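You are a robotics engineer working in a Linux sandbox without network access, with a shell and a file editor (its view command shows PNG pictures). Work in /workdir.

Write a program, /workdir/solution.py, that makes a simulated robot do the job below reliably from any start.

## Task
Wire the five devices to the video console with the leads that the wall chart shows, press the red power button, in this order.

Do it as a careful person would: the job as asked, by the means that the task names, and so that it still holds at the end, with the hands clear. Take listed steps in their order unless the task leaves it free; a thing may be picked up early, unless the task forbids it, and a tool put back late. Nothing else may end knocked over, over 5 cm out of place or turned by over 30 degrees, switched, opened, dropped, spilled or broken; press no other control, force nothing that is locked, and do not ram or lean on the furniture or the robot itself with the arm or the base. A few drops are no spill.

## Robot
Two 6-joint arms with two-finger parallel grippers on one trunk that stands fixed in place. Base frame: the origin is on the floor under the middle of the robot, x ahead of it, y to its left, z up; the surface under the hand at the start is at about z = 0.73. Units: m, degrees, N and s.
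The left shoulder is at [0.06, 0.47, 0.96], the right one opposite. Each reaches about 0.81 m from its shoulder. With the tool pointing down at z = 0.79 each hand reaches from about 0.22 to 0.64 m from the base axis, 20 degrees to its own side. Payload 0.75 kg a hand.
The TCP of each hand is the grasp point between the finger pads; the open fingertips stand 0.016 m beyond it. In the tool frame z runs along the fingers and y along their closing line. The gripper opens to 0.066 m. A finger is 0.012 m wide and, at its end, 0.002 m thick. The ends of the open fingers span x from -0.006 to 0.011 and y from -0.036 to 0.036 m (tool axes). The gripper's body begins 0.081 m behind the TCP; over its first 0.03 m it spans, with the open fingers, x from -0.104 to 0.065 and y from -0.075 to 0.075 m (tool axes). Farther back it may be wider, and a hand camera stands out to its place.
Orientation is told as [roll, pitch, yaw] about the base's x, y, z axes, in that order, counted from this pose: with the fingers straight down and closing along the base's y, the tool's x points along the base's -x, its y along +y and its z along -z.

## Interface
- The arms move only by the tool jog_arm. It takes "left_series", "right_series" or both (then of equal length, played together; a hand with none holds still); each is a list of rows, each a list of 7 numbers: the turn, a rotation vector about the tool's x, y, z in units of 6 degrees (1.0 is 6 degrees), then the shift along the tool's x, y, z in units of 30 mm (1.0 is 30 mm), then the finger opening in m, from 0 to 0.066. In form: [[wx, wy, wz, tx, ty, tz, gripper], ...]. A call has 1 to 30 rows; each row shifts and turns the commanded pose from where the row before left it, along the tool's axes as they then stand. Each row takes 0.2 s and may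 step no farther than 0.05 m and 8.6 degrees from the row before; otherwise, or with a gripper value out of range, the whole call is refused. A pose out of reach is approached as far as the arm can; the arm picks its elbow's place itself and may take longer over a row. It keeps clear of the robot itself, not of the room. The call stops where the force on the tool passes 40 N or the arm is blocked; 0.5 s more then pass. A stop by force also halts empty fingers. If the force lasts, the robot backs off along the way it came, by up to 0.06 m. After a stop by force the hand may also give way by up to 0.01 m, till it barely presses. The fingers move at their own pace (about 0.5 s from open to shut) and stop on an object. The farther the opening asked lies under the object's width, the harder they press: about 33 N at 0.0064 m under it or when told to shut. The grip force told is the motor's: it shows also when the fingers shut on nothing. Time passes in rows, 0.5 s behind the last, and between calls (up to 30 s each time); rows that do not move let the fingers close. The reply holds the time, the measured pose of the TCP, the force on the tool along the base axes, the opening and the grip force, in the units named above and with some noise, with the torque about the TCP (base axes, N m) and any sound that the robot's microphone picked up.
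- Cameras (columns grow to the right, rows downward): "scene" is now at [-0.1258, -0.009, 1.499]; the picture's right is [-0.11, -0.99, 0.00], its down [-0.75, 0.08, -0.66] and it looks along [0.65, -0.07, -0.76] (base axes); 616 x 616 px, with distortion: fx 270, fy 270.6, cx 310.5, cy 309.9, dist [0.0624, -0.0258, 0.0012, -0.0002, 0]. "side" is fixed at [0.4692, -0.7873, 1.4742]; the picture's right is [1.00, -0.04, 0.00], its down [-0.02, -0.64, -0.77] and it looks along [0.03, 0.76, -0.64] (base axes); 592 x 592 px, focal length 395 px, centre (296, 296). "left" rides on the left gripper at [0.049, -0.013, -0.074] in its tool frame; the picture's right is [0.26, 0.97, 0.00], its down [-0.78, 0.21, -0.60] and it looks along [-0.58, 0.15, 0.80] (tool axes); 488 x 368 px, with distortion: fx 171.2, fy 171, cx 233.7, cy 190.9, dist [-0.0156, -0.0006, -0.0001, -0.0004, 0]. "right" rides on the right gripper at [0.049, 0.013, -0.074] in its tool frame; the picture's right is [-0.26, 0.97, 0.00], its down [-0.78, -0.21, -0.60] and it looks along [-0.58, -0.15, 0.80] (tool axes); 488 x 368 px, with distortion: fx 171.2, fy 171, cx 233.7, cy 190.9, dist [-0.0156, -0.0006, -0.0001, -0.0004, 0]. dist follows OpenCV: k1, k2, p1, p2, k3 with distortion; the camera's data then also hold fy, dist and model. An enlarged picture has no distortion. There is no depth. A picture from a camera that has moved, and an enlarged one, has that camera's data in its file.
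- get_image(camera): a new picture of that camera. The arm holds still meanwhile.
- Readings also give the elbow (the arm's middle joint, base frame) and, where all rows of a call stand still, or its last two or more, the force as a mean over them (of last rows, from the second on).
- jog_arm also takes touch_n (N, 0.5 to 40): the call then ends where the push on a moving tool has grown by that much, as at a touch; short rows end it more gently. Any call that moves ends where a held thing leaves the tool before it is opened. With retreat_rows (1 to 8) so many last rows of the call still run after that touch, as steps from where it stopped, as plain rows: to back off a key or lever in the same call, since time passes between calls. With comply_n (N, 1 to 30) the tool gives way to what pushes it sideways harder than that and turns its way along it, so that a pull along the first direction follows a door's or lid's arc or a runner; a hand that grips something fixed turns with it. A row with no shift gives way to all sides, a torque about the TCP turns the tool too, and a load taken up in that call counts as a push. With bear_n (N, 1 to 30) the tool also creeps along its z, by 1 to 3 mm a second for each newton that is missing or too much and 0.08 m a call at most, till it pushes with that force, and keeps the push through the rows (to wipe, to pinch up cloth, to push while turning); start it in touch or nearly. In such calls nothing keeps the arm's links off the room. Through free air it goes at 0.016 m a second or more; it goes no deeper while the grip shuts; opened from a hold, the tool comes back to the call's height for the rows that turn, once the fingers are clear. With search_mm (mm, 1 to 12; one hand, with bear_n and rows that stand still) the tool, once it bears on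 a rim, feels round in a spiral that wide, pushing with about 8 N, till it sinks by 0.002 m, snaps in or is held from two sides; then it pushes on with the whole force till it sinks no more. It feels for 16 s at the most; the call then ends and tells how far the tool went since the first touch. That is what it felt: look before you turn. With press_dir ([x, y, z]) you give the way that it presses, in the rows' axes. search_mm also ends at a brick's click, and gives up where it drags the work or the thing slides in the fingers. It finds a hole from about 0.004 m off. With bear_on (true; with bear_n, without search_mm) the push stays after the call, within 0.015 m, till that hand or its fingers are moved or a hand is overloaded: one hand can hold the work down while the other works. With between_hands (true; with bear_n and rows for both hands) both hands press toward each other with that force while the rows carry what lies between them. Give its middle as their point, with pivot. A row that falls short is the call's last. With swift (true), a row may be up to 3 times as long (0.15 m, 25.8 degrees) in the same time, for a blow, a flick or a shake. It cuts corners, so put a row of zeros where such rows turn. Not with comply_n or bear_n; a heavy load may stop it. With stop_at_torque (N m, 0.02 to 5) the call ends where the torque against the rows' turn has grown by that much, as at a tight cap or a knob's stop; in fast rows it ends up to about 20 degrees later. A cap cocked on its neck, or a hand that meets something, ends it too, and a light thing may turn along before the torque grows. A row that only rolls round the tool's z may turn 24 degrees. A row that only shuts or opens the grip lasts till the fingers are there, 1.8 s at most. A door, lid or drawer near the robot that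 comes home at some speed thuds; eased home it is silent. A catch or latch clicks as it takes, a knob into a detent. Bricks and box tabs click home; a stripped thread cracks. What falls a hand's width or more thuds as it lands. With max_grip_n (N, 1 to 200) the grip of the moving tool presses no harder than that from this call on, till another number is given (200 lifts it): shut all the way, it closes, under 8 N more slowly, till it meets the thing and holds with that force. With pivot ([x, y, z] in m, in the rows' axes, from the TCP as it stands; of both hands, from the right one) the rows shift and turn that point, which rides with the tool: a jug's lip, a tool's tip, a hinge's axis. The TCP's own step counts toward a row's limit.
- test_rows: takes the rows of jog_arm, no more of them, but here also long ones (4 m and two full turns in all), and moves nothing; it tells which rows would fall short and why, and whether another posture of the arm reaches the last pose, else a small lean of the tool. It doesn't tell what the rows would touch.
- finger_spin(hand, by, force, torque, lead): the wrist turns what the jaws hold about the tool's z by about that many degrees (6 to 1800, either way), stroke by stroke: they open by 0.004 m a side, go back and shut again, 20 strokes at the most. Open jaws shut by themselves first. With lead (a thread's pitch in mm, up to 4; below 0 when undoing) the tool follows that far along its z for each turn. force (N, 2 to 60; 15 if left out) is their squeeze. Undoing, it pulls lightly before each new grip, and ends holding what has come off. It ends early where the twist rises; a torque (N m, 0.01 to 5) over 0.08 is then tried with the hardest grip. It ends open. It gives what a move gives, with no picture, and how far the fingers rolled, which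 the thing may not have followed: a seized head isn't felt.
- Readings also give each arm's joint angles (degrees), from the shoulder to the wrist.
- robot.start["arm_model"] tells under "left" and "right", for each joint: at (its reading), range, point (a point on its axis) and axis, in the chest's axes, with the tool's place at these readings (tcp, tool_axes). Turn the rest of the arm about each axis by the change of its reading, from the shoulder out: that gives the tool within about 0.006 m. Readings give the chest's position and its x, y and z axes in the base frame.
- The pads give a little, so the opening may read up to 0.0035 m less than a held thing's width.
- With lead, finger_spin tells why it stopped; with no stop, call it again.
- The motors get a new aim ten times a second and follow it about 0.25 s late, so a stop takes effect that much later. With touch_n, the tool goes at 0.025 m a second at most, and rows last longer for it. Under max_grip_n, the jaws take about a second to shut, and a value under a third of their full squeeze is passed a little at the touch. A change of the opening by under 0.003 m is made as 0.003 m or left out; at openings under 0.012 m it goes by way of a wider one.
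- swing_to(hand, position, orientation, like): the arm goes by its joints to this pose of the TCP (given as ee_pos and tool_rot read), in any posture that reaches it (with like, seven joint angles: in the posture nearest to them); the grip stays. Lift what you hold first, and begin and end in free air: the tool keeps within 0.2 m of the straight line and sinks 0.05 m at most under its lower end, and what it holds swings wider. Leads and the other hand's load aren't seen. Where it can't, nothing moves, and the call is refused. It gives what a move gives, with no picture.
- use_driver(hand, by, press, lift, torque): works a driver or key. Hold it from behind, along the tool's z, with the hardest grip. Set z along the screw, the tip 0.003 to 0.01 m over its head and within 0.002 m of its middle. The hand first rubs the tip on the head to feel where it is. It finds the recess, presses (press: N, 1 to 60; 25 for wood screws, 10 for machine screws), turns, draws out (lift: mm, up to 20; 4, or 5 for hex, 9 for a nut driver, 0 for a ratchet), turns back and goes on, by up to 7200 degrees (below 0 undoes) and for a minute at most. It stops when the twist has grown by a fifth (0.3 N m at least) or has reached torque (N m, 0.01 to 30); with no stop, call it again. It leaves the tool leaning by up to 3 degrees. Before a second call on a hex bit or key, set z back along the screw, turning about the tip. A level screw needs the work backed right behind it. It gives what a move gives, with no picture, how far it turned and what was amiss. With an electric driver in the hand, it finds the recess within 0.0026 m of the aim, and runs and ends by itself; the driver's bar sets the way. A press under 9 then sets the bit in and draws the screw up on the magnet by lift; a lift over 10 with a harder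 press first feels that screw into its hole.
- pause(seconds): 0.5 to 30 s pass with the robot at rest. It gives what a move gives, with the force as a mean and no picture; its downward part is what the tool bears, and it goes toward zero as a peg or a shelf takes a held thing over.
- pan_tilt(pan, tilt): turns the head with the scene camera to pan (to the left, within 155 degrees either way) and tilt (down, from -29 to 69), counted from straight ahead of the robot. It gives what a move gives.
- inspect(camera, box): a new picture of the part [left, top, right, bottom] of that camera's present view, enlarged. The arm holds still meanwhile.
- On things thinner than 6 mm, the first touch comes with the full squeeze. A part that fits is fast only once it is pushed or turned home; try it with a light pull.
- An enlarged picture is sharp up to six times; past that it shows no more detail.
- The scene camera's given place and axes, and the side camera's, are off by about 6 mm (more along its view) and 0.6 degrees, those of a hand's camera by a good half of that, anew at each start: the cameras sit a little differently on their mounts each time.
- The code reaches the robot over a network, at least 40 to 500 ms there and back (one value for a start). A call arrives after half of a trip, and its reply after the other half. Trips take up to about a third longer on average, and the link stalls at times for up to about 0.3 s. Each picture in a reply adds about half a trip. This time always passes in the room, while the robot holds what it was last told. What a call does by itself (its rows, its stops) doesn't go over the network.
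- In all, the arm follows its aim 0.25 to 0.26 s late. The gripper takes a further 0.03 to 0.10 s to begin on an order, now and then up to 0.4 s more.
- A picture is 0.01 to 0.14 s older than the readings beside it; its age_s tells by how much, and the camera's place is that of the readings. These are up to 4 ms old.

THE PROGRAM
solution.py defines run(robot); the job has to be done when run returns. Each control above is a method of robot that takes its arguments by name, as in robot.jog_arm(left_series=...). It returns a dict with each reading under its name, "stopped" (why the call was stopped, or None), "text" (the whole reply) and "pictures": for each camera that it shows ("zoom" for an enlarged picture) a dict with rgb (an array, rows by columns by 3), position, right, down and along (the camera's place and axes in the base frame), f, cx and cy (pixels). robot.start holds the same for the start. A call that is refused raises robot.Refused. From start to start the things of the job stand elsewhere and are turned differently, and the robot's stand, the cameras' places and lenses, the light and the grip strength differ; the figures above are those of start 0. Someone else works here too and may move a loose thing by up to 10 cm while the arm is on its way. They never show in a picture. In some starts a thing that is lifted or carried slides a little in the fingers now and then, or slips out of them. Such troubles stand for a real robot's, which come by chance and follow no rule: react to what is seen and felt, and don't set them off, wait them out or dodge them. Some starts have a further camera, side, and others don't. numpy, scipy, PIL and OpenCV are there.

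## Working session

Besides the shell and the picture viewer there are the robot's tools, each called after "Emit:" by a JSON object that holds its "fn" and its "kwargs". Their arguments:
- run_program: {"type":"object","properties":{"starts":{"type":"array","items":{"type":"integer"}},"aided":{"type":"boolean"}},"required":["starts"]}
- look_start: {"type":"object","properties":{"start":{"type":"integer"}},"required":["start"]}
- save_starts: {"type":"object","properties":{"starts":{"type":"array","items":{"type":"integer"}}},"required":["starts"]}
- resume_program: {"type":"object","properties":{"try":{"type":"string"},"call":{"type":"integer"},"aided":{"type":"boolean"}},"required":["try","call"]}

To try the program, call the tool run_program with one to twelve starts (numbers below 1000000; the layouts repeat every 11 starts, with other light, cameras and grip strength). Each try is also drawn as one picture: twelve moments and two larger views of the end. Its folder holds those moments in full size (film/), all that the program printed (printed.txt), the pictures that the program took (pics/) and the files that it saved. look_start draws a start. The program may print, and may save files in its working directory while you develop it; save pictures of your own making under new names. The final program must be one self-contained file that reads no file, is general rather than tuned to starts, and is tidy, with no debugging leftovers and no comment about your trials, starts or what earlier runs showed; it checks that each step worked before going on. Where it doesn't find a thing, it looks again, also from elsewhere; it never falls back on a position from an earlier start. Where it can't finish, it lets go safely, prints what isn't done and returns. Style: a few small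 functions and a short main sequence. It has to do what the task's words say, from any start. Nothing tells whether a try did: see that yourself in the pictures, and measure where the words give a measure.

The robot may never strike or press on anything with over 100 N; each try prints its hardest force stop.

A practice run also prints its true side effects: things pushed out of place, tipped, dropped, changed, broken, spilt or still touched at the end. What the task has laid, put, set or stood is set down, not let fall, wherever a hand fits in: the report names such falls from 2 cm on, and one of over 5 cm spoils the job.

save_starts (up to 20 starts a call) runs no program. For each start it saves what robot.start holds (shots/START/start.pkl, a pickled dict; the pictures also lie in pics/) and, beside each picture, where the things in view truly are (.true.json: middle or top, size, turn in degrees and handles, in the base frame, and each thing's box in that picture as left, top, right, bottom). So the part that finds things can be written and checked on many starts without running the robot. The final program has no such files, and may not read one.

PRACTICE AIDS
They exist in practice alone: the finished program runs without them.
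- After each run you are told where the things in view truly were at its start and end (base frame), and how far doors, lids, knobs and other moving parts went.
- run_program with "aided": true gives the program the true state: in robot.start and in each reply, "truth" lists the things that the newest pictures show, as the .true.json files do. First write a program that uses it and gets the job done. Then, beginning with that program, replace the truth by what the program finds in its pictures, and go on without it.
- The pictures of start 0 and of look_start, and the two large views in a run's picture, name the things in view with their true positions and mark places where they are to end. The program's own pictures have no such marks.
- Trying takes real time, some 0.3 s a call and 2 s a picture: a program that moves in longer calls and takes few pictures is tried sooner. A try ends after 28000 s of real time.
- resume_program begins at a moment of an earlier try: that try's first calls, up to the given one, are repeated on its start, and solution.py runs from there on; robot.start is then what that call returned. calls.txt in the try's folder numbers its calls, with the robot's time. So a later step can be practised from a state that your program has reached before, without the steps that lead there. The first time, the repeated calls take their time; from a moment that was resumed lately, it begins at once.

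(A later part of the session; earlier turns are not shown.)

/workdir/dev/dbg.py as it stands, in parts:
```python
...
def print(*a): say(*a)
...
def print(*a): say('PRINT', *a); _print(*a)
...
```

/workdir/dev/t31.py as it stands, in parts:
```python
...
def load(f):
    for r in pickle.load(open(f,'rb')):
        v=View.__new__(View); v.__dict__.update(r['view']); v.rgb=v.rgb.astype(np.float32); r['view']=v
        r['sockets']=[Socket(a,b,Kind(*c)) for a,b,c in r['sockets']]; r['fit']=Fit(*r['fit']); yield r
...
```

View /workdir/tmp/a.png

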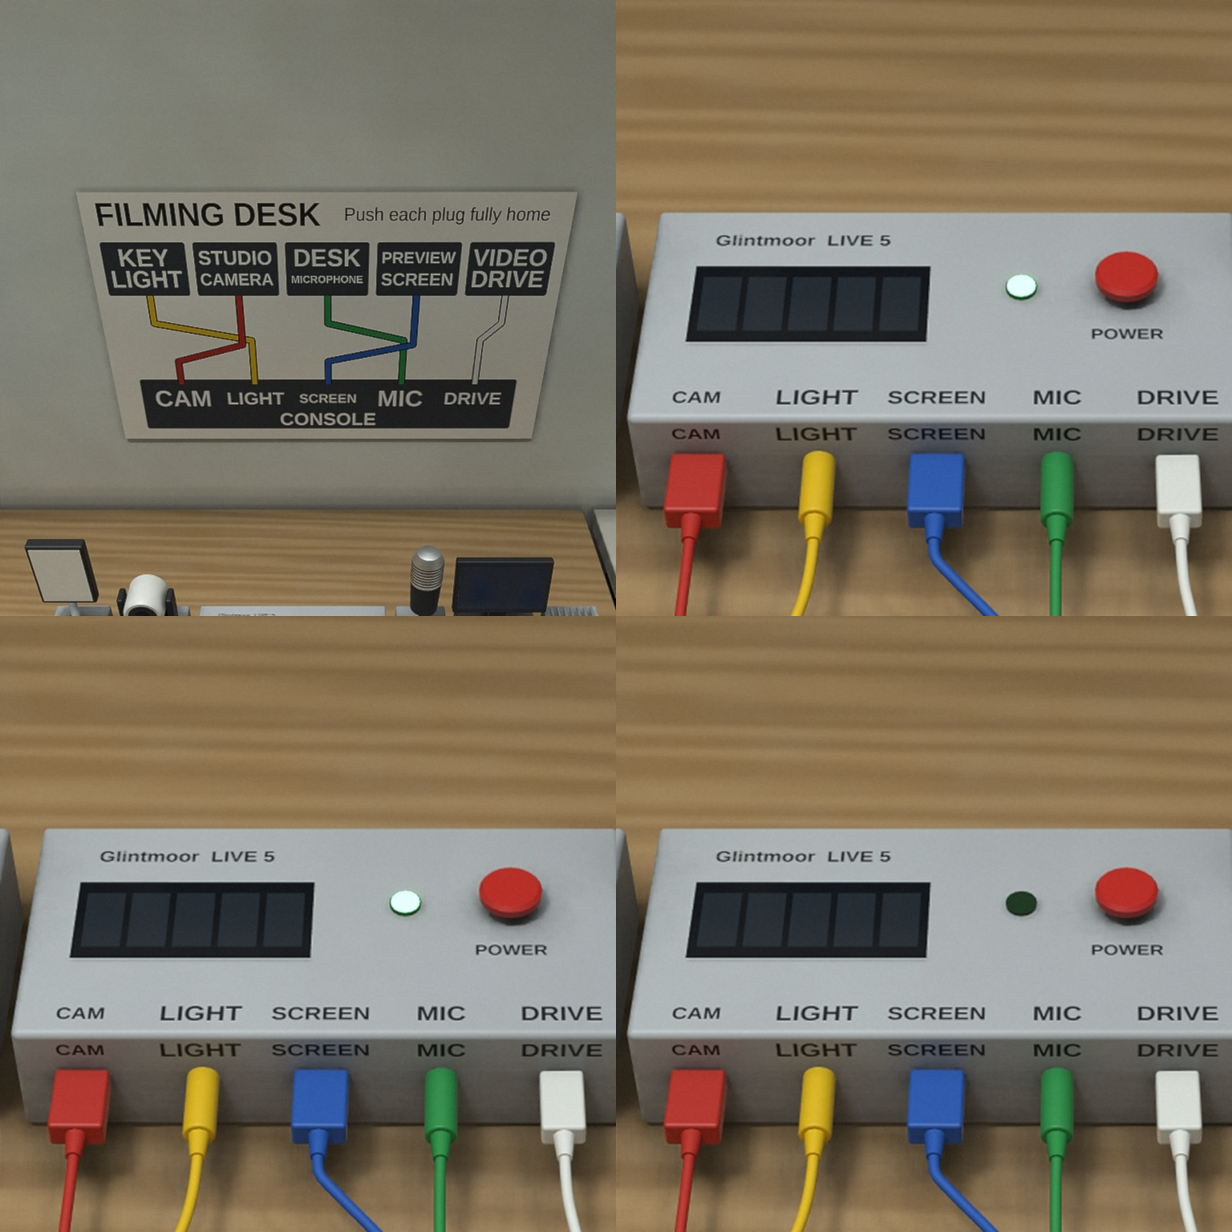

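Emit:
{"fn": "run_program", "kwargs": {"starts": [300,301,302,303]}}

```text
start 300: the program ran to its end; ended at 1458 s after 578 calls; force stops 0; side effects: none; picture: runs/033_start300/film.png
truly, at the start (base frame, m): yellow lead middle [0.346, -0.007, 0.733]; yellow plug middle [0.476, -0.004, 0.736], turned -106.0 degrees; yellow plug middle [0.459, -0.073, 0.736], turned -106.0 degrees; red lead middle [0.345, 0.219, 0.732]; red plug middle [0.47, 0.255, 0.735], turned -90.0 degrees; red plug middle [0.47, 0.183, 0.735], turned -90.0 degrees; green lead middle [0.271, 0.055, 0.733]; green plug middle [0.393, 0.108, 0.736], turned -83.0 degrees; green plug middle [0.401, 0.036, 0.737], turned -83.0 degrees; blue lead middle [0.269, -0.266, 0.732]; blue plug middle [0.399, -0.26, 0.735], turned -104.0 degrees; blue plug middle [0.383, -0.33, 0.735], turned -104.0 degrees; white lead middle [0.308, -0.153, 0.732]; white plug middle [0.436, -0.133, 0.735], turned -97.0 degrees; white plug middle [0.427, -0.204, 0.735], turned -97.0 degrees; red power button middle [0.591, -0.063, 0.789], slid to -0.0 (shut 0.0, open 0.003)
truly, at the end (base frame, m): yellow lead middle [0.394, 0.156, 0.746]; yellow plug middle [0.51, 0.262, 0.758], turned -90.0 degrees; yellow plug middle [0.511, 0.051, 0.758], turned -90.0 degrees; red lead middle [0.387, 0.14, 0.743]; red plug middle [0.51, 0.175, 0.758], turned -91.0 degrees; red plug middle [0.51, 0.095, 0.758], turned -90.0 degrees; green lead middle [0.388, -0.089, 0.741]; green plug middle [0.513, -0.037, 0.758], turned -90.0 degrees; green plug middle [0.513, -0.148, 0.758], turned -90.0 degrees; blue lead middle [0.401, -0.122, 0.741]; blue plug middle [0.51, 0.007, 0.758], turned -90.0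 degrees; blue plug middle [0.511, -0.237, 0.758], turned -90.0 degrees; white lead middle [0.414, -0.187, 0.742]; white plug middle [0.51, -0.081, 0.758], turned -90.0 degrees; white plug middle [0.51, -0.329, 0.758], turned -92.0 degrees; red power button middle [0.591, -0.063, 0.789], slid to -0.0 (shut 0.0, open 0.003)
truly, parts that move: red power button slides from 0 (shut) to 3 (open) mm: -0 at the start, -0 to 3 on the way, -0 at the end
The five devices are wired and the console is on.

start 301: the program ran to its end; ended at 1677 s after 671 calls; force stops 1, the hardest at 40 N; side effects: none; picture: runs/033_start301/film.png
truly, at the start (base frame, m): yellow lead middle [0.343, -0.051, 0.732]; yellow plug middle [0.453, 0.019, 0.736], turned -74.0 degrees; yellow plug middle [0.474, -0.05, 0.736], turned -74.0 degrees; red lead middle [0.317, 0.175, 0.735]; red plug middle [0.411, 0.269, 0.735], turned -60.0 degrees; red plug middle [0.441, 0.202, 0.736], turned -60.0 degrees; green lead middle [0.323, 0.149, 0.733]; green plug middle [0.458, 0.141, 0.736], turned -109.0 degrees; green plug middle [0.43, 0.074, 0.736], turned -105.0 degrees; blue lead middle [0.326, -0.341, 0.732]; blue plug middle [0.447, -0.293, 0.735], turned -85.0 degrees; blue plug middle [0.454, -0.365, 0.735], turned -85.0 degrees; white lead middle [0.309, -0.161, 0.732]; white plug middle [0.436, -0.132, 0.735], turned -93.0 degrees; white plug middle [0.432, -0.204, 0.735], turned -93.0 degrees; red power button middle [0.591, -0.063, 0.789], slid to -0.0 (shut 0.0, open 0.003)
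truly, at the end (base frame, m): yellow lead middle [0.394, 0.156, 0.747]; yellow plug middle [0.51, 0.262, 0.759], turned -90.0 degrees; yellow plug middle [0.51, 0.051, 0.759], turned -90.0 degrees; red lead middle [0.387, 0.139, 0.742]; red plug middle [0.51, 0.175, 0.758], turned -90.0 degrees; red plug middle [0.51, 0.095, 0.758], turned -90.0 degrees; green lead middle [0.387, -0.089, 0.742]; green plug middle [0.512, -0.037, 0.758], turned -90.0 degrees; green plug middle [0.513, -0.148, 0.758], turned -90.0 degrees; blue lead middle [0.399, -0.116, 0.746]; blue plug middle [0.51, 0.007, 0.758], turned -90.0 degrees; blue plug middle [0.51, -0.237, 0.758], turned -90.0 degrees; white lead middle [0.401, -0.205, 0.742]; white plug middle [0.51, -0.081, 0.758], turned -90.0 degrees; white plug middle [0.511, -0.33, 0.758], turned -90.0 degrees; red power button middle [0.591, -0.063, 0.789], slid to -0.0 (shut 0.0, open 0.003)
truly, parts that move: red power button slides from 0 (shut) to 3 (open) mm: -0 at the start, -0 to 3 on the way, -0 at the end
A step went wrong: the blue plug has shifted in the fingers.
A step went wrong: the right arm was stopped in row 6 (right hand): the force on the tool passed its limit at 40 N (the readings are from after the stop); the commanded pose is now the measured one.
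The five devices are wired and the console is on.

start 302: the program ran to its end; ended at 1343 s after 576 calls; force stops 0; side effects: none; picture: runs/033_start302/film.png
truly, at the start (base frame, m): yellow lead middle [0.315, 0.082, 0.732]; yellow plug middle [0.444, 0.069, 0.736], turned -113.0 degrees; yellow plug middle [0.417, 0.001, 0.736], turned -112.0 degrees; red lead middle [0.35, 0.218, 0.732]; red plug middle [0.434, 0.322, 0.735], turned -53.0 degrees; red plug middle [0.468, 0.26, 0.735], turned -56.0 degrees; green lead middle [0.321, 0.137, 0.736]; green plug middle [0.433, 0.182, 0.736], turned -85.0 degrees; green plug middle [0.459, 0.136, 0.736], turned -81.0 degrees; blue lead middle [0.269, -0.285, 0.732]; blue plug middle [0.371, -0.204, 0.735], turned -68.0 degrees; blue plug middle [0.398, -0.271, 0.735], turned -68.0 degrees; white lead middle [0.278, -0.093, 0.732]; white plug middle [0.405, -0.064, 0.735], turned -93.0 degrees; white plug middle [0.401, -0.136, 0.735], turned -93.0 degrees; red power button middle [0.591, -0.013, 0.789], slid to -0.0 (shut 0.0, open 0.003)
truly, at the end (base frame, m): yellow lead middle [0.395, 0.206, 0.746]; yellow plug middle [0.511, 0.312, 0.758], turned -89.0 degrees; yellow plug middle [0.511, 0.101, 0.758], turned -89.0 degrees; red lead middle [0.387, 0.187, 0.742]; red plug middle [0.51, 0.225, 0.758], turned -90.0 degrees; red plug middle [0.51, 0.145, 0.758], turned -90.0 degrees; green lead middle [0.387, -0.039, 0.742]; green plug middle [0.513, 0.013, 0.758], turned -90.0 degrees; green plug middle [0.513, -0.098, 0.758], turned -90.0 degrees; blue lead middle [0.402, -0.082, 0.747]; blue plug middle [0.51, 0.057, 0.758], turned -89.0 degrees; blue plug middle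 [0.511, -0.187, 0.758], turned -90.0 degrees; white lead middle [0.405, -0.139, 0.743]; white plug middle [0.51, -0.031, 0.758], turned -90.0 degrees; white plug middle [0.51, -0.279, 0.758], turned -93.0 degrees; red power button middle [0.591, -0.013, 0.789], slid to -0.0 (shut 0.0, open 0.003)
truly, parts that move: red power button slides from 0 (shut) to 3 (open) mm: -0 at the start, -0 to 3 on the way, -0 at the end
A step went wrong: the left arm was stopped in row 9 (left hand): the held thing left the tool; the commanded pose is now the measured one.
The five devices are wired and the console is on.

start 303: the program ran to its end; ended at 1227 s after 510 calls; force stops 0; side effects: none; picture: runs/033_start303/film.png
truly, at the start (base frame, m): yellow lead middle [0.305, -0.047, 0.732]; yellow plug middle [0.431, -0.017, 0.736], turned -93.0 degrees; yellow plug middle [0.428, -0.089, 0.736], turned -93.0 degrees; red lead middle [0.301, 0.196, 0.732]; red plug middle [0.417, 0.256, 0.735], turned -79.0 degrees; red plug middle [0.431, 0.185, 0.735], turned -79.0 degrees; green lead middle [0.293, 0.071, 0.732]; green plug middle [0.411, 0.132, 0.736], turned -78.0 degrees; green plug middle [0.426, 0.062, 0.736], turned -78.0 degrees; blue lead middle [0.324, -0.273, 0.733]; blue plug middle [0.457, -0.287, 0.735], turned -108.0 degrees; blue plug middle [0.423, -0.35, 0.735], turned -111.0 degrees; white lead middle [0.291, -0.208, 0.733]; white plug middle [0.402, -0.14, 0.735], turned -73.0 degrees; white plug middle [0.422, -0.211, 0.735], turned -78.0 degrees; red power button middle [0.591, -0.063, 0.789], slid to -0.0 (shut 0.0, open 0.003)
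truly, at the end (base frame, m): yellow lead middle [0.395, 0.157, 0.745]; yellow plug middle [0.511, 0.262, 0.758], turned -90.0 degrees; yellow plug middle [0.511, 0.051, 0.758], turned -89.0 degrees; red lead middle [0.387, 0.141, 0.742]; red plug middle [0.51, 0.175, 0.758], turned -90.0 degrees; red plug middle [0.51, 0.095, 0.758], turned -90.0 degrees; green lead middle [0.387, -0.089, 0.742]; green plug middle [0.513, -0.037, 0.758], turned -90.0 degrees; green plug middle [0.513, -0.148, 0.758], turned -90.0 degrees; blue lead middle [0.399, -0.117, 0.745]; blue plug middle [0.51, 0.007, 0.757], turned -90.0 degrees; blue plug middle [0.51, -0.237, 0.758], turned -90.0 degrees; white lead middle [0.401, -0.205, 0.742]; white plug middle [0.511, -0.081, 0.758], turned -90.0 degrees; white plug middle [0.511, -0.33, 0.758], turned -90.0 degrees; red power button middle [0.591, -0.063, 0.789], slid to -0.0 (shut 0.0, open 0.003)
truly, parts that move: red power button slides from 0 (shut) to 3 (open) mm: -0 at the start, -0 to 3 on the way, -0 at the end
The five devices are wired and the console is on.
```

```bash
cd /workdir && ls runs/033_start301 | head; grep -n -i "stop\|force" runs/033_start301/calls.txt | head -5; head -c 600 runs/033_start301/calls.txt; echo; cat dev/calls.py
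```

```text
calls.txt
film
film.png
pics
printed.txt
solution.py
1 2.1 s jog_arm
2 3.0 s swing_to
3 5.0 s jog_arm
4 5.9 s swing_to
5 7.2 s pan_tilt
6 7.4 s get_image
7 7.6 s inspect
8 9.0 s inspect
9 12.0 s jog_arm
10 12.2 s get_image
11 14.2 s jog_arm
12 14.3 s get_image
13 16.3 s jog_arm
14 16.4 s get_image
15 22.0 s jog_arm
16 24.2 s jog_arm
17 25.1 s swing_to
18 28.1 s jog_arm
19 28.3 s get_image
20 30.3 s jog_arm
21 30.4 s get_image
22 32.4 s jog_arm
23 32.5 s get_image
24 38.0 s jog_arm
25 40.0 s jog_arm
26 40.9 s swing_to
27 41.8 s inspect
28 42.0 s inspect
29 76.6 s jog_arm
30 76.8 s get_image
31 77.1 s inspect
32 79.6 s jog_arm
33 81.1 s jog_arm
34
import sys,pickle,numpy as np
np.set_printoptions(precision=1,suppress=True,linewidth=200)
t=pickle.load(open(f'/workdir/runs/{sys.argv[1]}/tape.pkl','rb'))
for n in range(int(sys.argv[2]),int(sys.argv[3])+1):
    nm,kw,r,_=t['calls'][n-1]
    side=next((s for s in('left','right') if s+'_series' in kw or kw.get('hand')==s or kw.get('camera')==s),None)
    if isinstance(r,str) or not side or 'time' not in r: print(n,nm); continue
    rows=np.array(kw.get(side+'_series',[[0]*7]))
    print(n,nm,side[0],len(rows),'open',round(rows[-1,6]*1e3,1),'t',r['time'],np.array(r[side+'_ee_pos'])*1e3,np.array(r[side+'_tool_rot']),'F',np.array(r[side+'_force']),'w',round(r[side+'_grip_width']*1e3,1),r[side+'_grip_force'],r.get('heard'),(r['stopped'] or '')[:60])
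```

```bash
cd /workdir && python3 - <<'E'
import glob,cv2,numpy as np,os,json
d='/workdir/runs/033_start301'
f=sorted(glob.glob(d+'/pics/*.png'),key=lambda p:int(os.path.basename(p).split('_')[0]))
calls=[l.split() for l in open(d+'/calls.txt')]
# compress the call list by errand
s='';
for c in calls:
    k={'jog_arm':'.','swing_to':'S\n','inspect':'z','get_image':'g','pan_tilt':'p'}[c[3]]
    s+=k+(f'{c[0]} ' if k=='S\n' else '')
print(s)
print(json.load(open(f[20][:-4]+'.json')).keys(), len(f), [os.path.basename(p) for p in f[:14]])
E
```

```text
.S
2 .S
4 pgzz.g.g.g..S
17 .g.g.g..S
26 zz.gz..............S
46 zz.gz..............S
66 zz.gz..............S
86 zz.gz..............S
106 zz.gz..........gz..g.............S
140 zz.gz..............S
160 zz.gz..........gz..g.............S
194 zz.gz..............S
214 zz.gz..............S
234 zz.gz..............S
254 zz.gz..........gz......S
278 zz.gz..........gz..g.............S
312 zz.gz..........gz..g.............S
346 zz.gz..............S
366 zz.gz..........gz..g.............S
400 zz.gz..............S
420 zz.gz..........gz..g.............S
454 zz.gz..........gz..g.............S
488 zz.gz..........gz..g..................S
527 zz.gz..........gz..g.............S
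561 zz.gz..........gz..g.............S
595 zz..gz................gz..S
622 zz..gz.................gz..S
650 zzzz.g.............S
670 z
dict_keys(['position', 'right', 'down', 'along', 'f', 'cx', 'cy', 'age_s']) 147 ['000_scene.png', '000_left.png', '000_right.png', '000_side.png', '007_scene.png', '008_zoom.png', '009_zoom.png', '011_left.png', '014_left.png', '016_left.png', '023_right.png', '025_right.png', '027_right.png', '032_zoom.png']
```

```bash
cd /workdir && cat > dev/t36.py <<'E'
# t36.py run from to : pictures of a final-build try between two calls
import glob,cv2,numpy as np,os,sys
d='/workdir/runs/'+sys.argv[1]; a,b=map(int,sys.argv[2:4])
f=sorted(glob.glob(d+'/pics/*.png'),key=lambda p:int(os.path.basename(p).split('_')[0]))
calls=[l.split() for l in open(d+'/calls.txt')]; pc=[c for c in calls if c[3] in('inspect','get_image')]
f=[p for p in f if not os.path.basename(p).startswith('000')]; print(len(f),len(pc))
ims=[]
for p,c in zip(f,pc):
    if a<=int(c[0])<=b:
        im=cv2.imread(p); im=(255*(im/255.)**.7).astype(np.uint8); im=cv2.resize(im,(480,400)); cv2.putText(im,c[0],(5,25),0,.8,(0,255,255),2); ims.append(im)
while len(ims)%3: ims.append(ims[0]*0)
cv2.imwrite('/workdir/tmp/a.png',np.vstack([np.hstack(ims[k:k+3]) for k in range(0,len(ims),3)]))
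print(' '.join(f'{c[0]}:{float(c[1])-float(p[1]):.1f}' for p,c in zip(calls,calls[1:]) if a<=int(c[0])<=b))
E
python3 dev/t36.py 033_start301 489 529
```

```text
143 143
489:0.2 490:0.2 491:13.5 492:0.1 493:0.4 494:2.6 495:1.5 496:1.4 497:2.6 498:1.6 499:4.4 500:1.5 501:1.7 502:1.5 503:1.5 504:0.1 505:0.4 506:3.0 507:1.9 508:0.1 509:2.1 510:1.3 511:1.7 512:2.1 513:2.3 514:2.5 515:2.3 516:2.1 517:2.3 518:2.8 519:1.7 520:1.8 521:2.5 522:1.6 523:1.9 524:2.1 525:1.6 526:2.8 527:0.9 528:0.2 529:0.2
```

View /workdir/tmp/a.png

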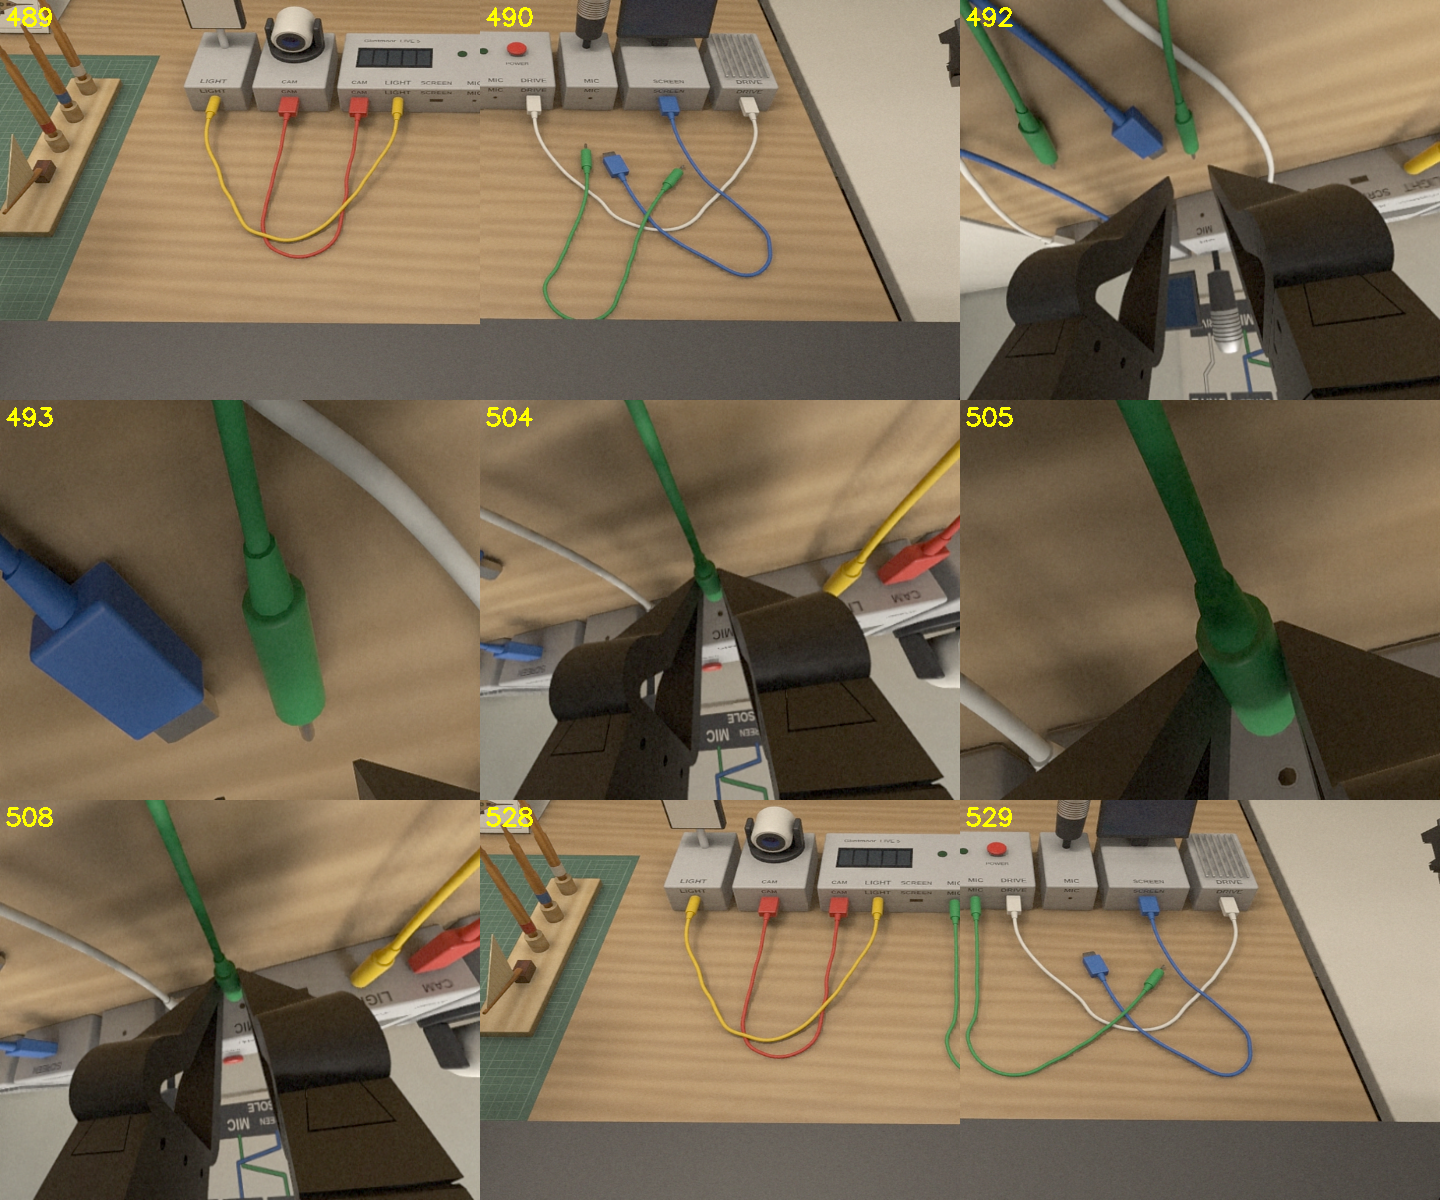

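Emit:
{"fn": "run_program", "kwargs": {"starts": [304,305,306,307]}}

```text
start 304: the program ran to its end; ended at 1197 s after 557 calls; force stops 0; side effects: none; picture: runs/034_start304/film.png
truly, at the start (base frame, m): yellow lead middle [0.336, -0.038, 0.733]; yellow plug middle [0.449, 0.023, 0.736], turned -78.0 degrees; yellow plug middle [0.464, -0.047, 0.736], turned -78.0 degrees; red lead middle [0.295, 0.329, 0.732]; red plug middle [0.425, 0.326, 0.735], turned -107.0 degrees; red plug middle [0.404, 0.257, 0.735], turned -107.0 degrees; green lead middle [0.336, 0.093, 0.732]; green plug middle [0.435, 0.181, 0.736], turned -64.0 degrees; green plug middle [0.467, 0.116, 0.736], turned -64.0 degrees; blue lead middle [0.279, -0.316, 0.732]; blue plug middle [0.366, -0.22, 0.735], turned -58.0 degrees; blue plug middle [0.404, -0.281, 0.735], turned -58.0 degrees; white lead middle [0.279, -0.151, 0.732]; white plug middle [0.376, -0.063, 0.735], turned -64.0 degrees; white plug middle [0.408, -0.128, 0.735], turned -64.0 degrees; red power button middle [0.591, -0.013, 0.789], slid to -0.0 (shut 0.0, open 0.003)
truly, at the end (base frame, m): yellow lead middle [0.395, 0.204, 0.743]; yellow plug middle [0.511, 0.312, 0.758], turned -90.0 degrees; yellow plug middle [0.51, 0.101, 0.758], turned -90.0 degrees; red lead middle [0.387, 0.176, 0.744]; red plug middle [0.51, 0.225, 0.758], turned -90.0 degrees; red plug middle [0.51, 0.145, 0.759], turned -90.0 degrees; green lead middle [0.387, -0.045, 0.742]; green plug middle [0.513, 0.013, 0.758], turned -89.0 degrees; green plug middle [0.513, -0.098, 0.758], turned -90.0 degrees; blue lead middle [0.403, -0.081, 0.746]; blue plug middle [0.511, 0.057, 0.758], turned -90.0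 degrees; blue plug middle [0.51, -0.187, 0.758], turned -90.0 degrees; white lead middle [0.401, -0.153, 0.743]; white plug middle [0.51, -0.031, 0.758], turned -90.0 degrees; white plug middle [0.511, -0.28, 0.758], turned -90.0 degrees; red power button middle [0.591, -0.013, 0.789], slid to -0.0 (shut 0.0, open 0.003)
truly, parts that move: red power button slides from 0 (shut) to 3 (open) mm: -0 at the start, -0 to 3 on the way, -0 at the end
The five devices are wired and the console is on.

start 305: the program ran to its end; ended at 1293 s after 505 calls; force stops 0; side effects: none; picture: runs/034_start305/film.png
truly, at the start (base frame, m): yellow lead middle [0.354, -0.07, 0.733]; yellow plug middle [0.476, -0.027, 0.736], turned -86.0 degrees; yellow plug middle [0.481, -0.1, 0.736], turned -86.0 degrees; red lead middle [0.355, 0.19, 0.732]; red plug middle [0.48, 0.224, 0.735], turned -91.0 degrees; red plug middle [0.479, 0.152, 0.735], turned -91.0 degrees; green lead middle [0.281, -0.027, 0.732]; green plug middle [0.411, 0.0, 0.736], turned -94.0 degrees; green plug middle [0.406, -0.072, 0.736], turned -94.0 degrees; blue lead middle [0.336, -0.31, 0.733]; blue plug middle [0.459, -0.351, 0.735], turned -118.0 degrees; blue plug middle [0.421, -0.41, 0.735], turned -126.0 degrees; white lead middle [0.278, -0.262, 0.733]; white plug middle [0.385, -0.182, 0.735], turned -66.0 degrees; white plug middle [0.4, -0.241, 0.736], turned -59.0 degrees; red power button middle [0.591, -0.113, 0.789], slid to -0.0 (shut 0.0, open 0.003)
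truly, at the end (base frame, m): yellow lead middle [0.395, 0.105, 0.744]; yellow plug middle [0.511, 0.212, 0.758], turned -90.0 degrees; yellow plug middle [0.511, 0.001, 0.758], turned -90.0 degrees; red lead middle [0.388, 0.101, 0.741]; red plug middle [0.51, 0.125, 0.758], turned -90.0 degrees; red plug middle [0.51, 0.045, 0.758], turned -90.0 degrees; green lead middle [0.387, -0.145, 0.742]; green plug middle [0.513, -0.087, 0.758], turned -90.0 degrees; green plug middle [0.513, -0.198, 0.758], turned -90.0 degrees; blue lead middle [0.399, -0.166, 0.746]; blue plug middle [0.51, -0.043, 0.758], turned -90.0 degrees; blue plug middle [0.511, -0.287, 0.758], turned -90.0 degrees; white lead middle [0.401, -0.255, 0.743]; white plug middle [0.511, -0.131, 0.758], turned -90.0 degrees; white plug middle [0.511, -0.38, 0.758], turned -90.0 degrees; red power button middle [0.591, -0.113, 0.789], slid to -0.0 (shut 0.0, open 0.003)
truly, parts that move: red power button slides from 0 (shut) to 3 (open) mm: -0 at the start, -0 to 3 on the way, -0 at the end
The five devices are wired and the console is on.

start 306: the program ran to its end; ended at 1459 s after 536 calls; force stops 0; side effects: none; picture: runs/034_start306/film.png
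truly, at the start (base frame, m): yellow lead middle [0.335, -0.047, 0.732]; yellow plug middle [0.461, -0.015, 0.736], turned -92.0 degrees; yellow plug middle [0.458, -0.087, 0.736], turned -92.0 degrees; red lead middle [0.286, 0.259, 0.733]; red plug middle [0.416, 0.276, 0.735], turned -95.0 degrees; red plug middle [0.403, 0.204, 0.735], turned -98.0 degrees; green lead middle [0.32, 0.158, 0.732]; green plug middle [0.448, 0.121, 0.736], turned -118.0 degrees; green plug middle [0.408, 0.06, 0.736], turned -125.0 degrees; blue lead middle [0.27, -0.296, 0.734]; blue plug middle [0.399, -0.282, 0.736], turned -98.0 degrees; blue plug middle [0.388, -0.352, 0.735], turned -102.0 degrees; white lead middle [0.319, -0.239, 0.732]; white plug middle [0.407, -0.142, 0.735], turned -58.0 degrees; white plug middle [0.445, -0.203, 0.735], turned -59.0 degrees; red power button middle [0.591, -0.063, 0.789], slid to -0.0 (shut 0.0, open 0.003)
truly, at the end (base frame, m): yellow lead middle [0.395, 0.157, 0.745]; yellow plug middle [0.511, 0.262, 0.758], turned -90.0 degrees; yellow plug middle [0.511, 0.051, 0.758], turned -90.0 degrees; red lead middle [0.387, 0.131, 0.742]; red plug middle [0.51, 0.175, 0.758], turned -90.0 degrees; red plug middle [0.51, 0.095, 0.758], turned -90.0 degrees; green lead middle [0.387, -0.091, 0.741]; green plug middle [0.513, -0.037, 0.758], turned -90.0 degrees; green plug middle [0.513, -0.148, 0.758], turned -90.0 degrees; blue lead middle [0.398, -0.114, 0.745]; blue plug middle [0.51, 0.007, 0.757], turned -90.0 degrees; blue plug middle [0.509, -0.236, 0.758], turned -92.0 degrees; white lead middle [0.401, -0.206, 0.743]; white plug middle [0.511, -0.081, 0.758], turned -90.0 degrees; white plug middle [0.511, -0.33, 0.758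], turned -90.0 degrees; red power button middle [0.591, -0.063, 0.789], slid to -0.0 (shut 0.0, open 0.003)
truly, parts that move: red power button slides from 0 (shut) to 3 (open) mm: -0 at the start, -0 to 3 on the way, -0 at the end
The five devices are wired and the console is on.

start 307: the program ran to its end; ended at 1430 s after 566 calls; force stops 0; side effects: none; picture: runs/034_start307/film.png
truly, at the start (base frame, m): yellow lead middle [0.349, -0.092, 0.732]; yellow plug middle [0.427, 0.011, 0.736], turned -55.0 degrees; yellow plug middle [0.472, -0.046, 0.736], turned -52.0 degrees; red lead middle [0.356, 0.281, 0.732]; red plug middle [0.479, 0.322, 0.735], turned -88.0 degrees; red plug middle [0.482, 0.25, 0.735], turned -88.0 degrees; green lead middle [0.304, 0.104, 0.732]; green plug middle [0.426, 0.154, 0.736], turned -83.0 degrees; green plug middle [0.435, 0.083, 0.736], turned -83.0 degrees; blue lead middle [0.292, -0.265, 0.732]; blue plug middle [0.422, -0.254, 0.735], turned -101.0 degrees; blue plug middle [0.408, -0.324, 0.735], turned -101.0 degrees; white lead middle [0.277, -0.15, 0.734]; white plug middle [0.413, -0.118, 0.736], turned -93.0 degrees; white plug middle [0.388, -0.201, 0.735], turned -93.0 degrees; red power button middle [0.591, -0.063, 0.789], slid to -0.0 (shut 0.0, open 0.003)
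truly, at the end (base frame, m): yellow lead middle [0.395, 0.156, 0.746]; yellow plug middle [0.511, 0.262, 0.759], turned -90.0 degrees; yellow plug middle [0.511, 0.051, 0.758], turned -89.0 degrees; red lead middle [0.387, 0.14, 0.742]; red plug middle [0.51, 0.175, 0.758], turned -90.0 degrees; red plug middle [0.51, 0.095, 0.758], turned -90.0 degrees; green lead middle [0.387, -0.09, 0.741]; green plug middle [0.513, -0.037, 0.758], turned -90.0 degrees; green plug middle [0.513, -0.148, 0.758], turned -90.0 degrees; blue lead middle [0.403, -0.134, 0.746]; blue plug middle [0.51, 0.007, 0.758], turned -90.0 degrees; blue plug middle [0.51, -0.237, 0.758], turned -90.0 degrees; white lead middle [0.405, -0.189, 0.743]; white plug middle [0.511, -0.081, 0.758], turned -90.0 degrees; white plug middle [0.51, -0.33, 0.758], turned -90.0 degrees; red power button middle [0.591, -0.063, 0.789], slid to -0.0 (shut 0.0, open 0.003)
truly, parts that move: red power button slides from 0 (shut) to 3 (open) mm: -0 at the start, -0 to 3 on the way, -0 at the end
The five devices are wired and the console is on.
```

```bash
cd /workdir && grep "depths\|sure?\|depth " runs/031_start207/log.txt; grep -A24 "===== blue preview" runs/031_start207/log.txt | grep "near\|push\|HEARD" | cut -c1-120; python3 - <<'E'
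import glob,cv2,numpy as np,os
ims=[]
for d in ('034_start306','031_start207','034_start307'):
    d='/workdir/runs/'+d
    f=sorted(glob.glob(d+'/pics/*.png'),key=lambda p:int(os.path.basename(p).split('_')[0]))
    z=[p for p in f if 'zoom' in p and cv2.imread(p).shape[0]==cv2.imread(p).shape[1]]
    print(d,[os.path.basename(p) for p in z[-7:]], cv2.imread(z[-1]).shape)
    calls=[l.split() for l in open(d+'/calls.txt')]
    print(''.join({'jog_arm':'.','swing_to':'S ','inspect':'z','get_image':'g','pan_tilt':'p'}[c[3]] for c in calls)[-260:])
    im=cv2.imread(z[-5]); h=im.shape[0]; ims.append(cv2.resize(im[int(h*.1):int(h*.38),:int(h*.7)],(1400,560),interpolation=cv2.INTER_CUBIC))
cv2.imwrite('/workdir/tmp/a.png',np.vstack(ims))
E
```

```text
[511] depths r0.1 r-0.2 y-0.0 y-0.4 g1.1 g1.2 b0.6 b0.5 w-0.5 w-0.6
[395] near [-2.11  0.32 -0.95 -0.08  0.36 -0.11]
[396] push 1 [ 2.76  0.52 -0.01 -0.17  0.06  0.04] [-5.10 -2.10  1.80]
[397] push 5 [ 3.81  0.15 -0.14 -0.19  0.27  0.02] [-8.60 -2.00  3.70]
[398] push 10 [ 6.40 -0.14  0.09  0.24  0.18 -0.41] [-14.60  -2.70  -0.20]
[399]    HEARD heard: snap
[399] push 15 [ 9.39 -0.30 -0.02 -0.04  0.09  0.22] [-10.60  -0.50  -4.00]
[428] near [-1.00 -0.66 -0.97 -0.22 -0.07 -0.42]
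/workdir/runs/034_start306 ['511_zoom.png', '512_zoom.png', '562_zoom.png', '563_zoom.png', '564_zoom.png', '565_zoom.png', '583_zoom.png'] (616, 616, 3)
..........S zz.gz..........gz..g.............S zz.gz..............S zz.gz..........gz..g...........gz..g............S zz.gz..........gz..g............S zz.gz..........gz..g.............S zz.gz..........gz..g...........gz..g.............S zzzz.g.............S z
/workdir/runs/031_start207 ['516_zoom.png', '517_zoom.png', '551_zoom.png', '552_zoom.png', '553_zoom.png', '571_zoom.png', '572_zoom.png'] (616, 616, 3)
.....S zz.gz..........gz..g.............S zz.gz..............S zz.gz..........gz..g.............S zz.gz..........gz..g............S zz.gz..........gz..g..............S zz.gz..........gz..g.............S zz.gz..........gz..g.............S zzz.g.............S zz
/workdir/runs/034_start307 ['564_zoom.png', '565_zoom.png', '593_zoom.png', '594_zoom.png', '595_zoom.png', '596_zoom.png', '613_zoom.png'] (616, 616, 3)
..S zz.gz.................gz..g...............S zz.gz..........gz..g.............S zz.gz..........gz..g.............S zz.gz..............S zz.gz..........gz..g.............S zz.gz..........gz..g.............S zz..gz.................gz..S zzzz.g.............S z
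```

View /workdir/tmp/a.png

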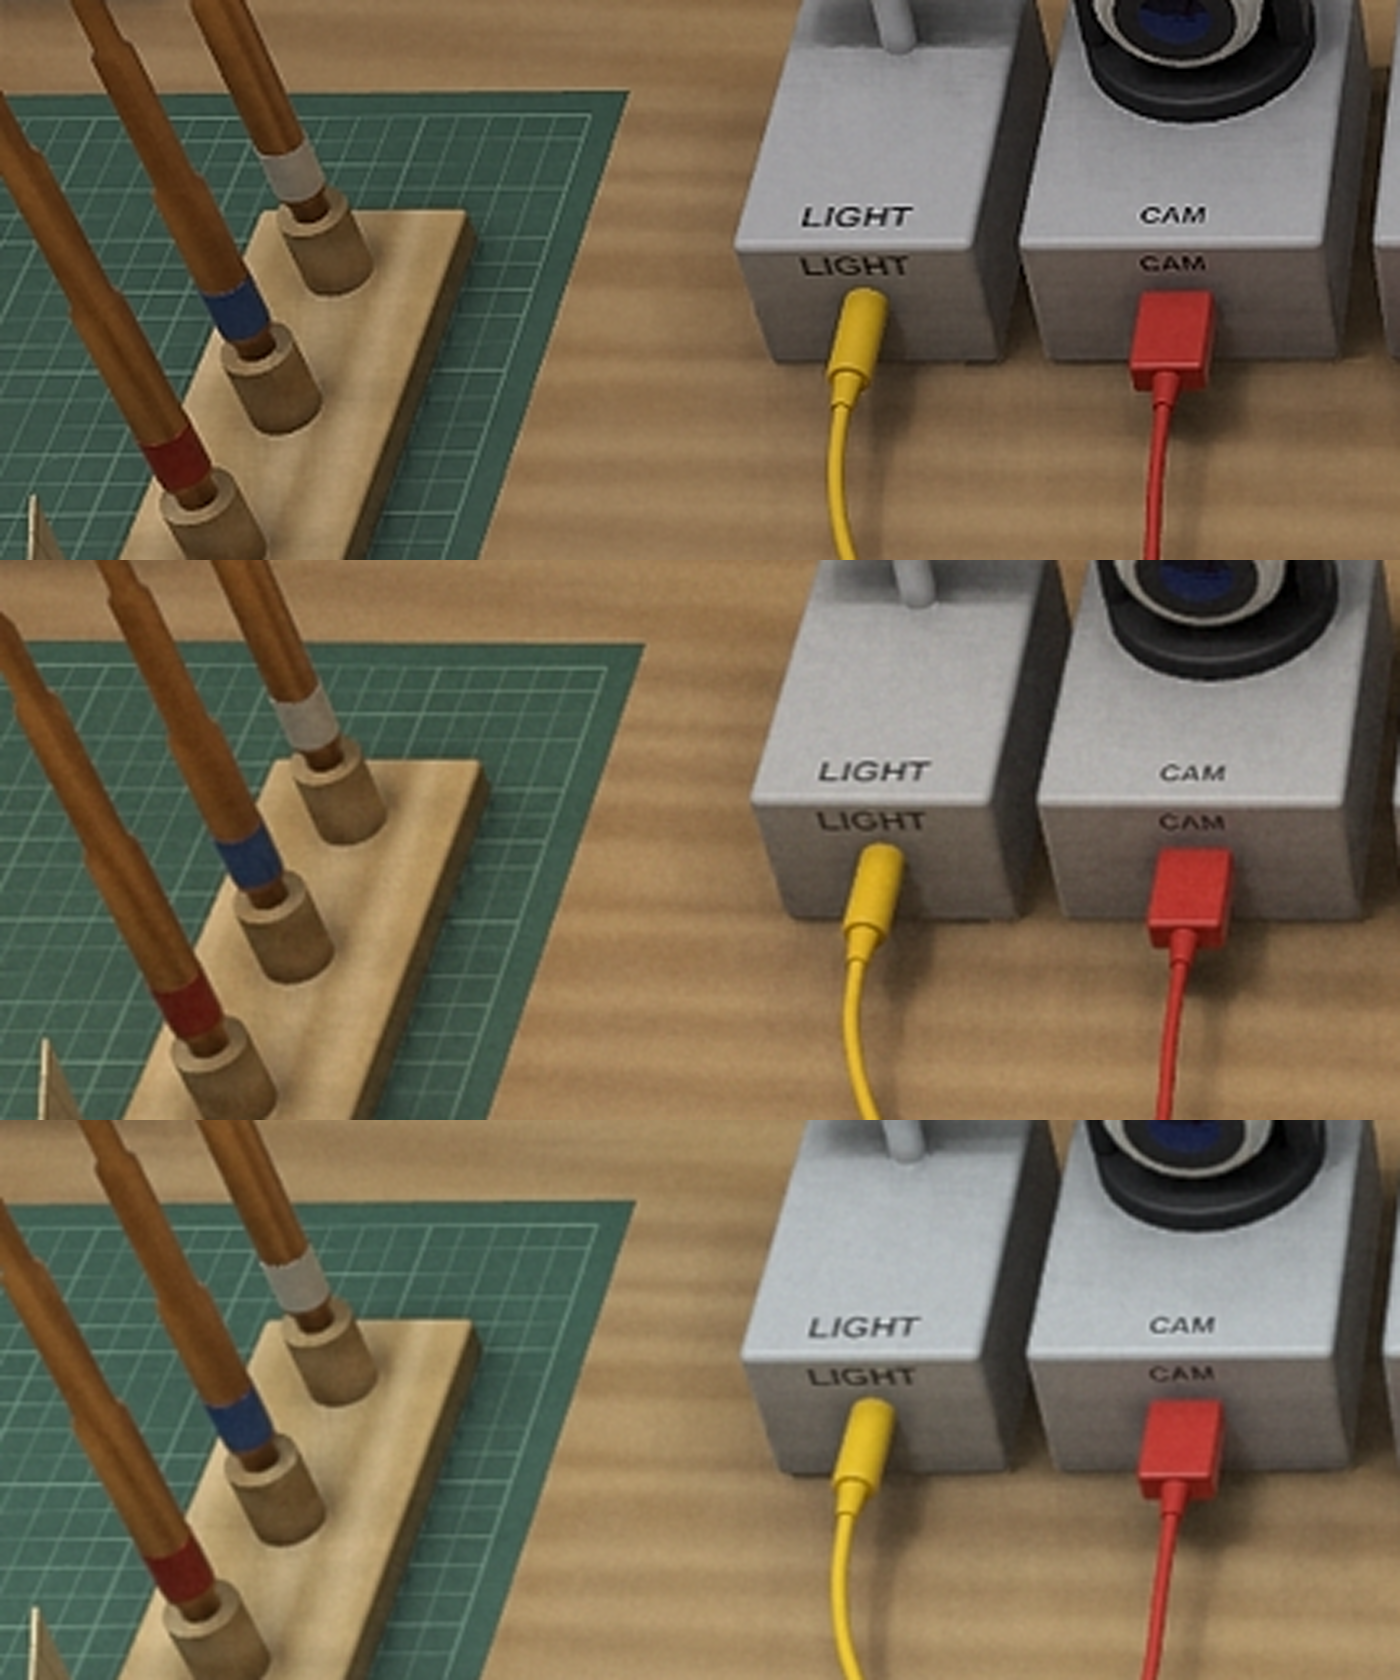

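```bash
cd /workdir && python3 - <<'E'
import glob,cv2,numpy as np,os
ims=[]
for d,n in (('034_start306',563),('031_start207',552),('034_start307',594)):
    im=cv2.imread(f'/workdir/runs/{d}/pics/{n}_zoom.png'); h=im.shape[0]; ims.append(cv2.resize(im[int(h*.16):int(h*.40),int(h*.02):int(h*.66)],(1280,480),interpolation=cv2.INTER_CUBIC))
cv2.imwrite('/workdir/tmp/a.png',np.vstack(ims))
E
grep "=====\|HEARD" runs/031_start207/log.txt | tail -12 | cut -c1-100
```

```text
[321] ===== blue console SCREEN right [-109.67 -291.69   -9.00] 0.016 -30.0 0.0 False
[341] ===== white video drive right [ -64.82 -203.11   29.50] 0.016 -26.0 0.0 True
[366]    HEARD heard: snap
[375] ===== blue preview screen right [-118.00 -367.71  -31.00] 0.016 -30.0 0.0 True
[399]    HEARD heard: snap
[408] ===== blue console SCREEN right [ -85.82 -102.11   29.50] 0.016 -30.0 0.01 True
[434]    HEARD heard: snap
[443] ===== white console DRIVE right [ -82.14 -160.43   28.00] 0.022 -30.0 0.08 True
[468]    HEARD heard: snap
[477] ===== yellow console LIGHT left [-84.00 198.24   1.00] 0.016 -30.0 0.0 True
[502]    HEARD heard: snap
[521]    HEARD heard: click
```

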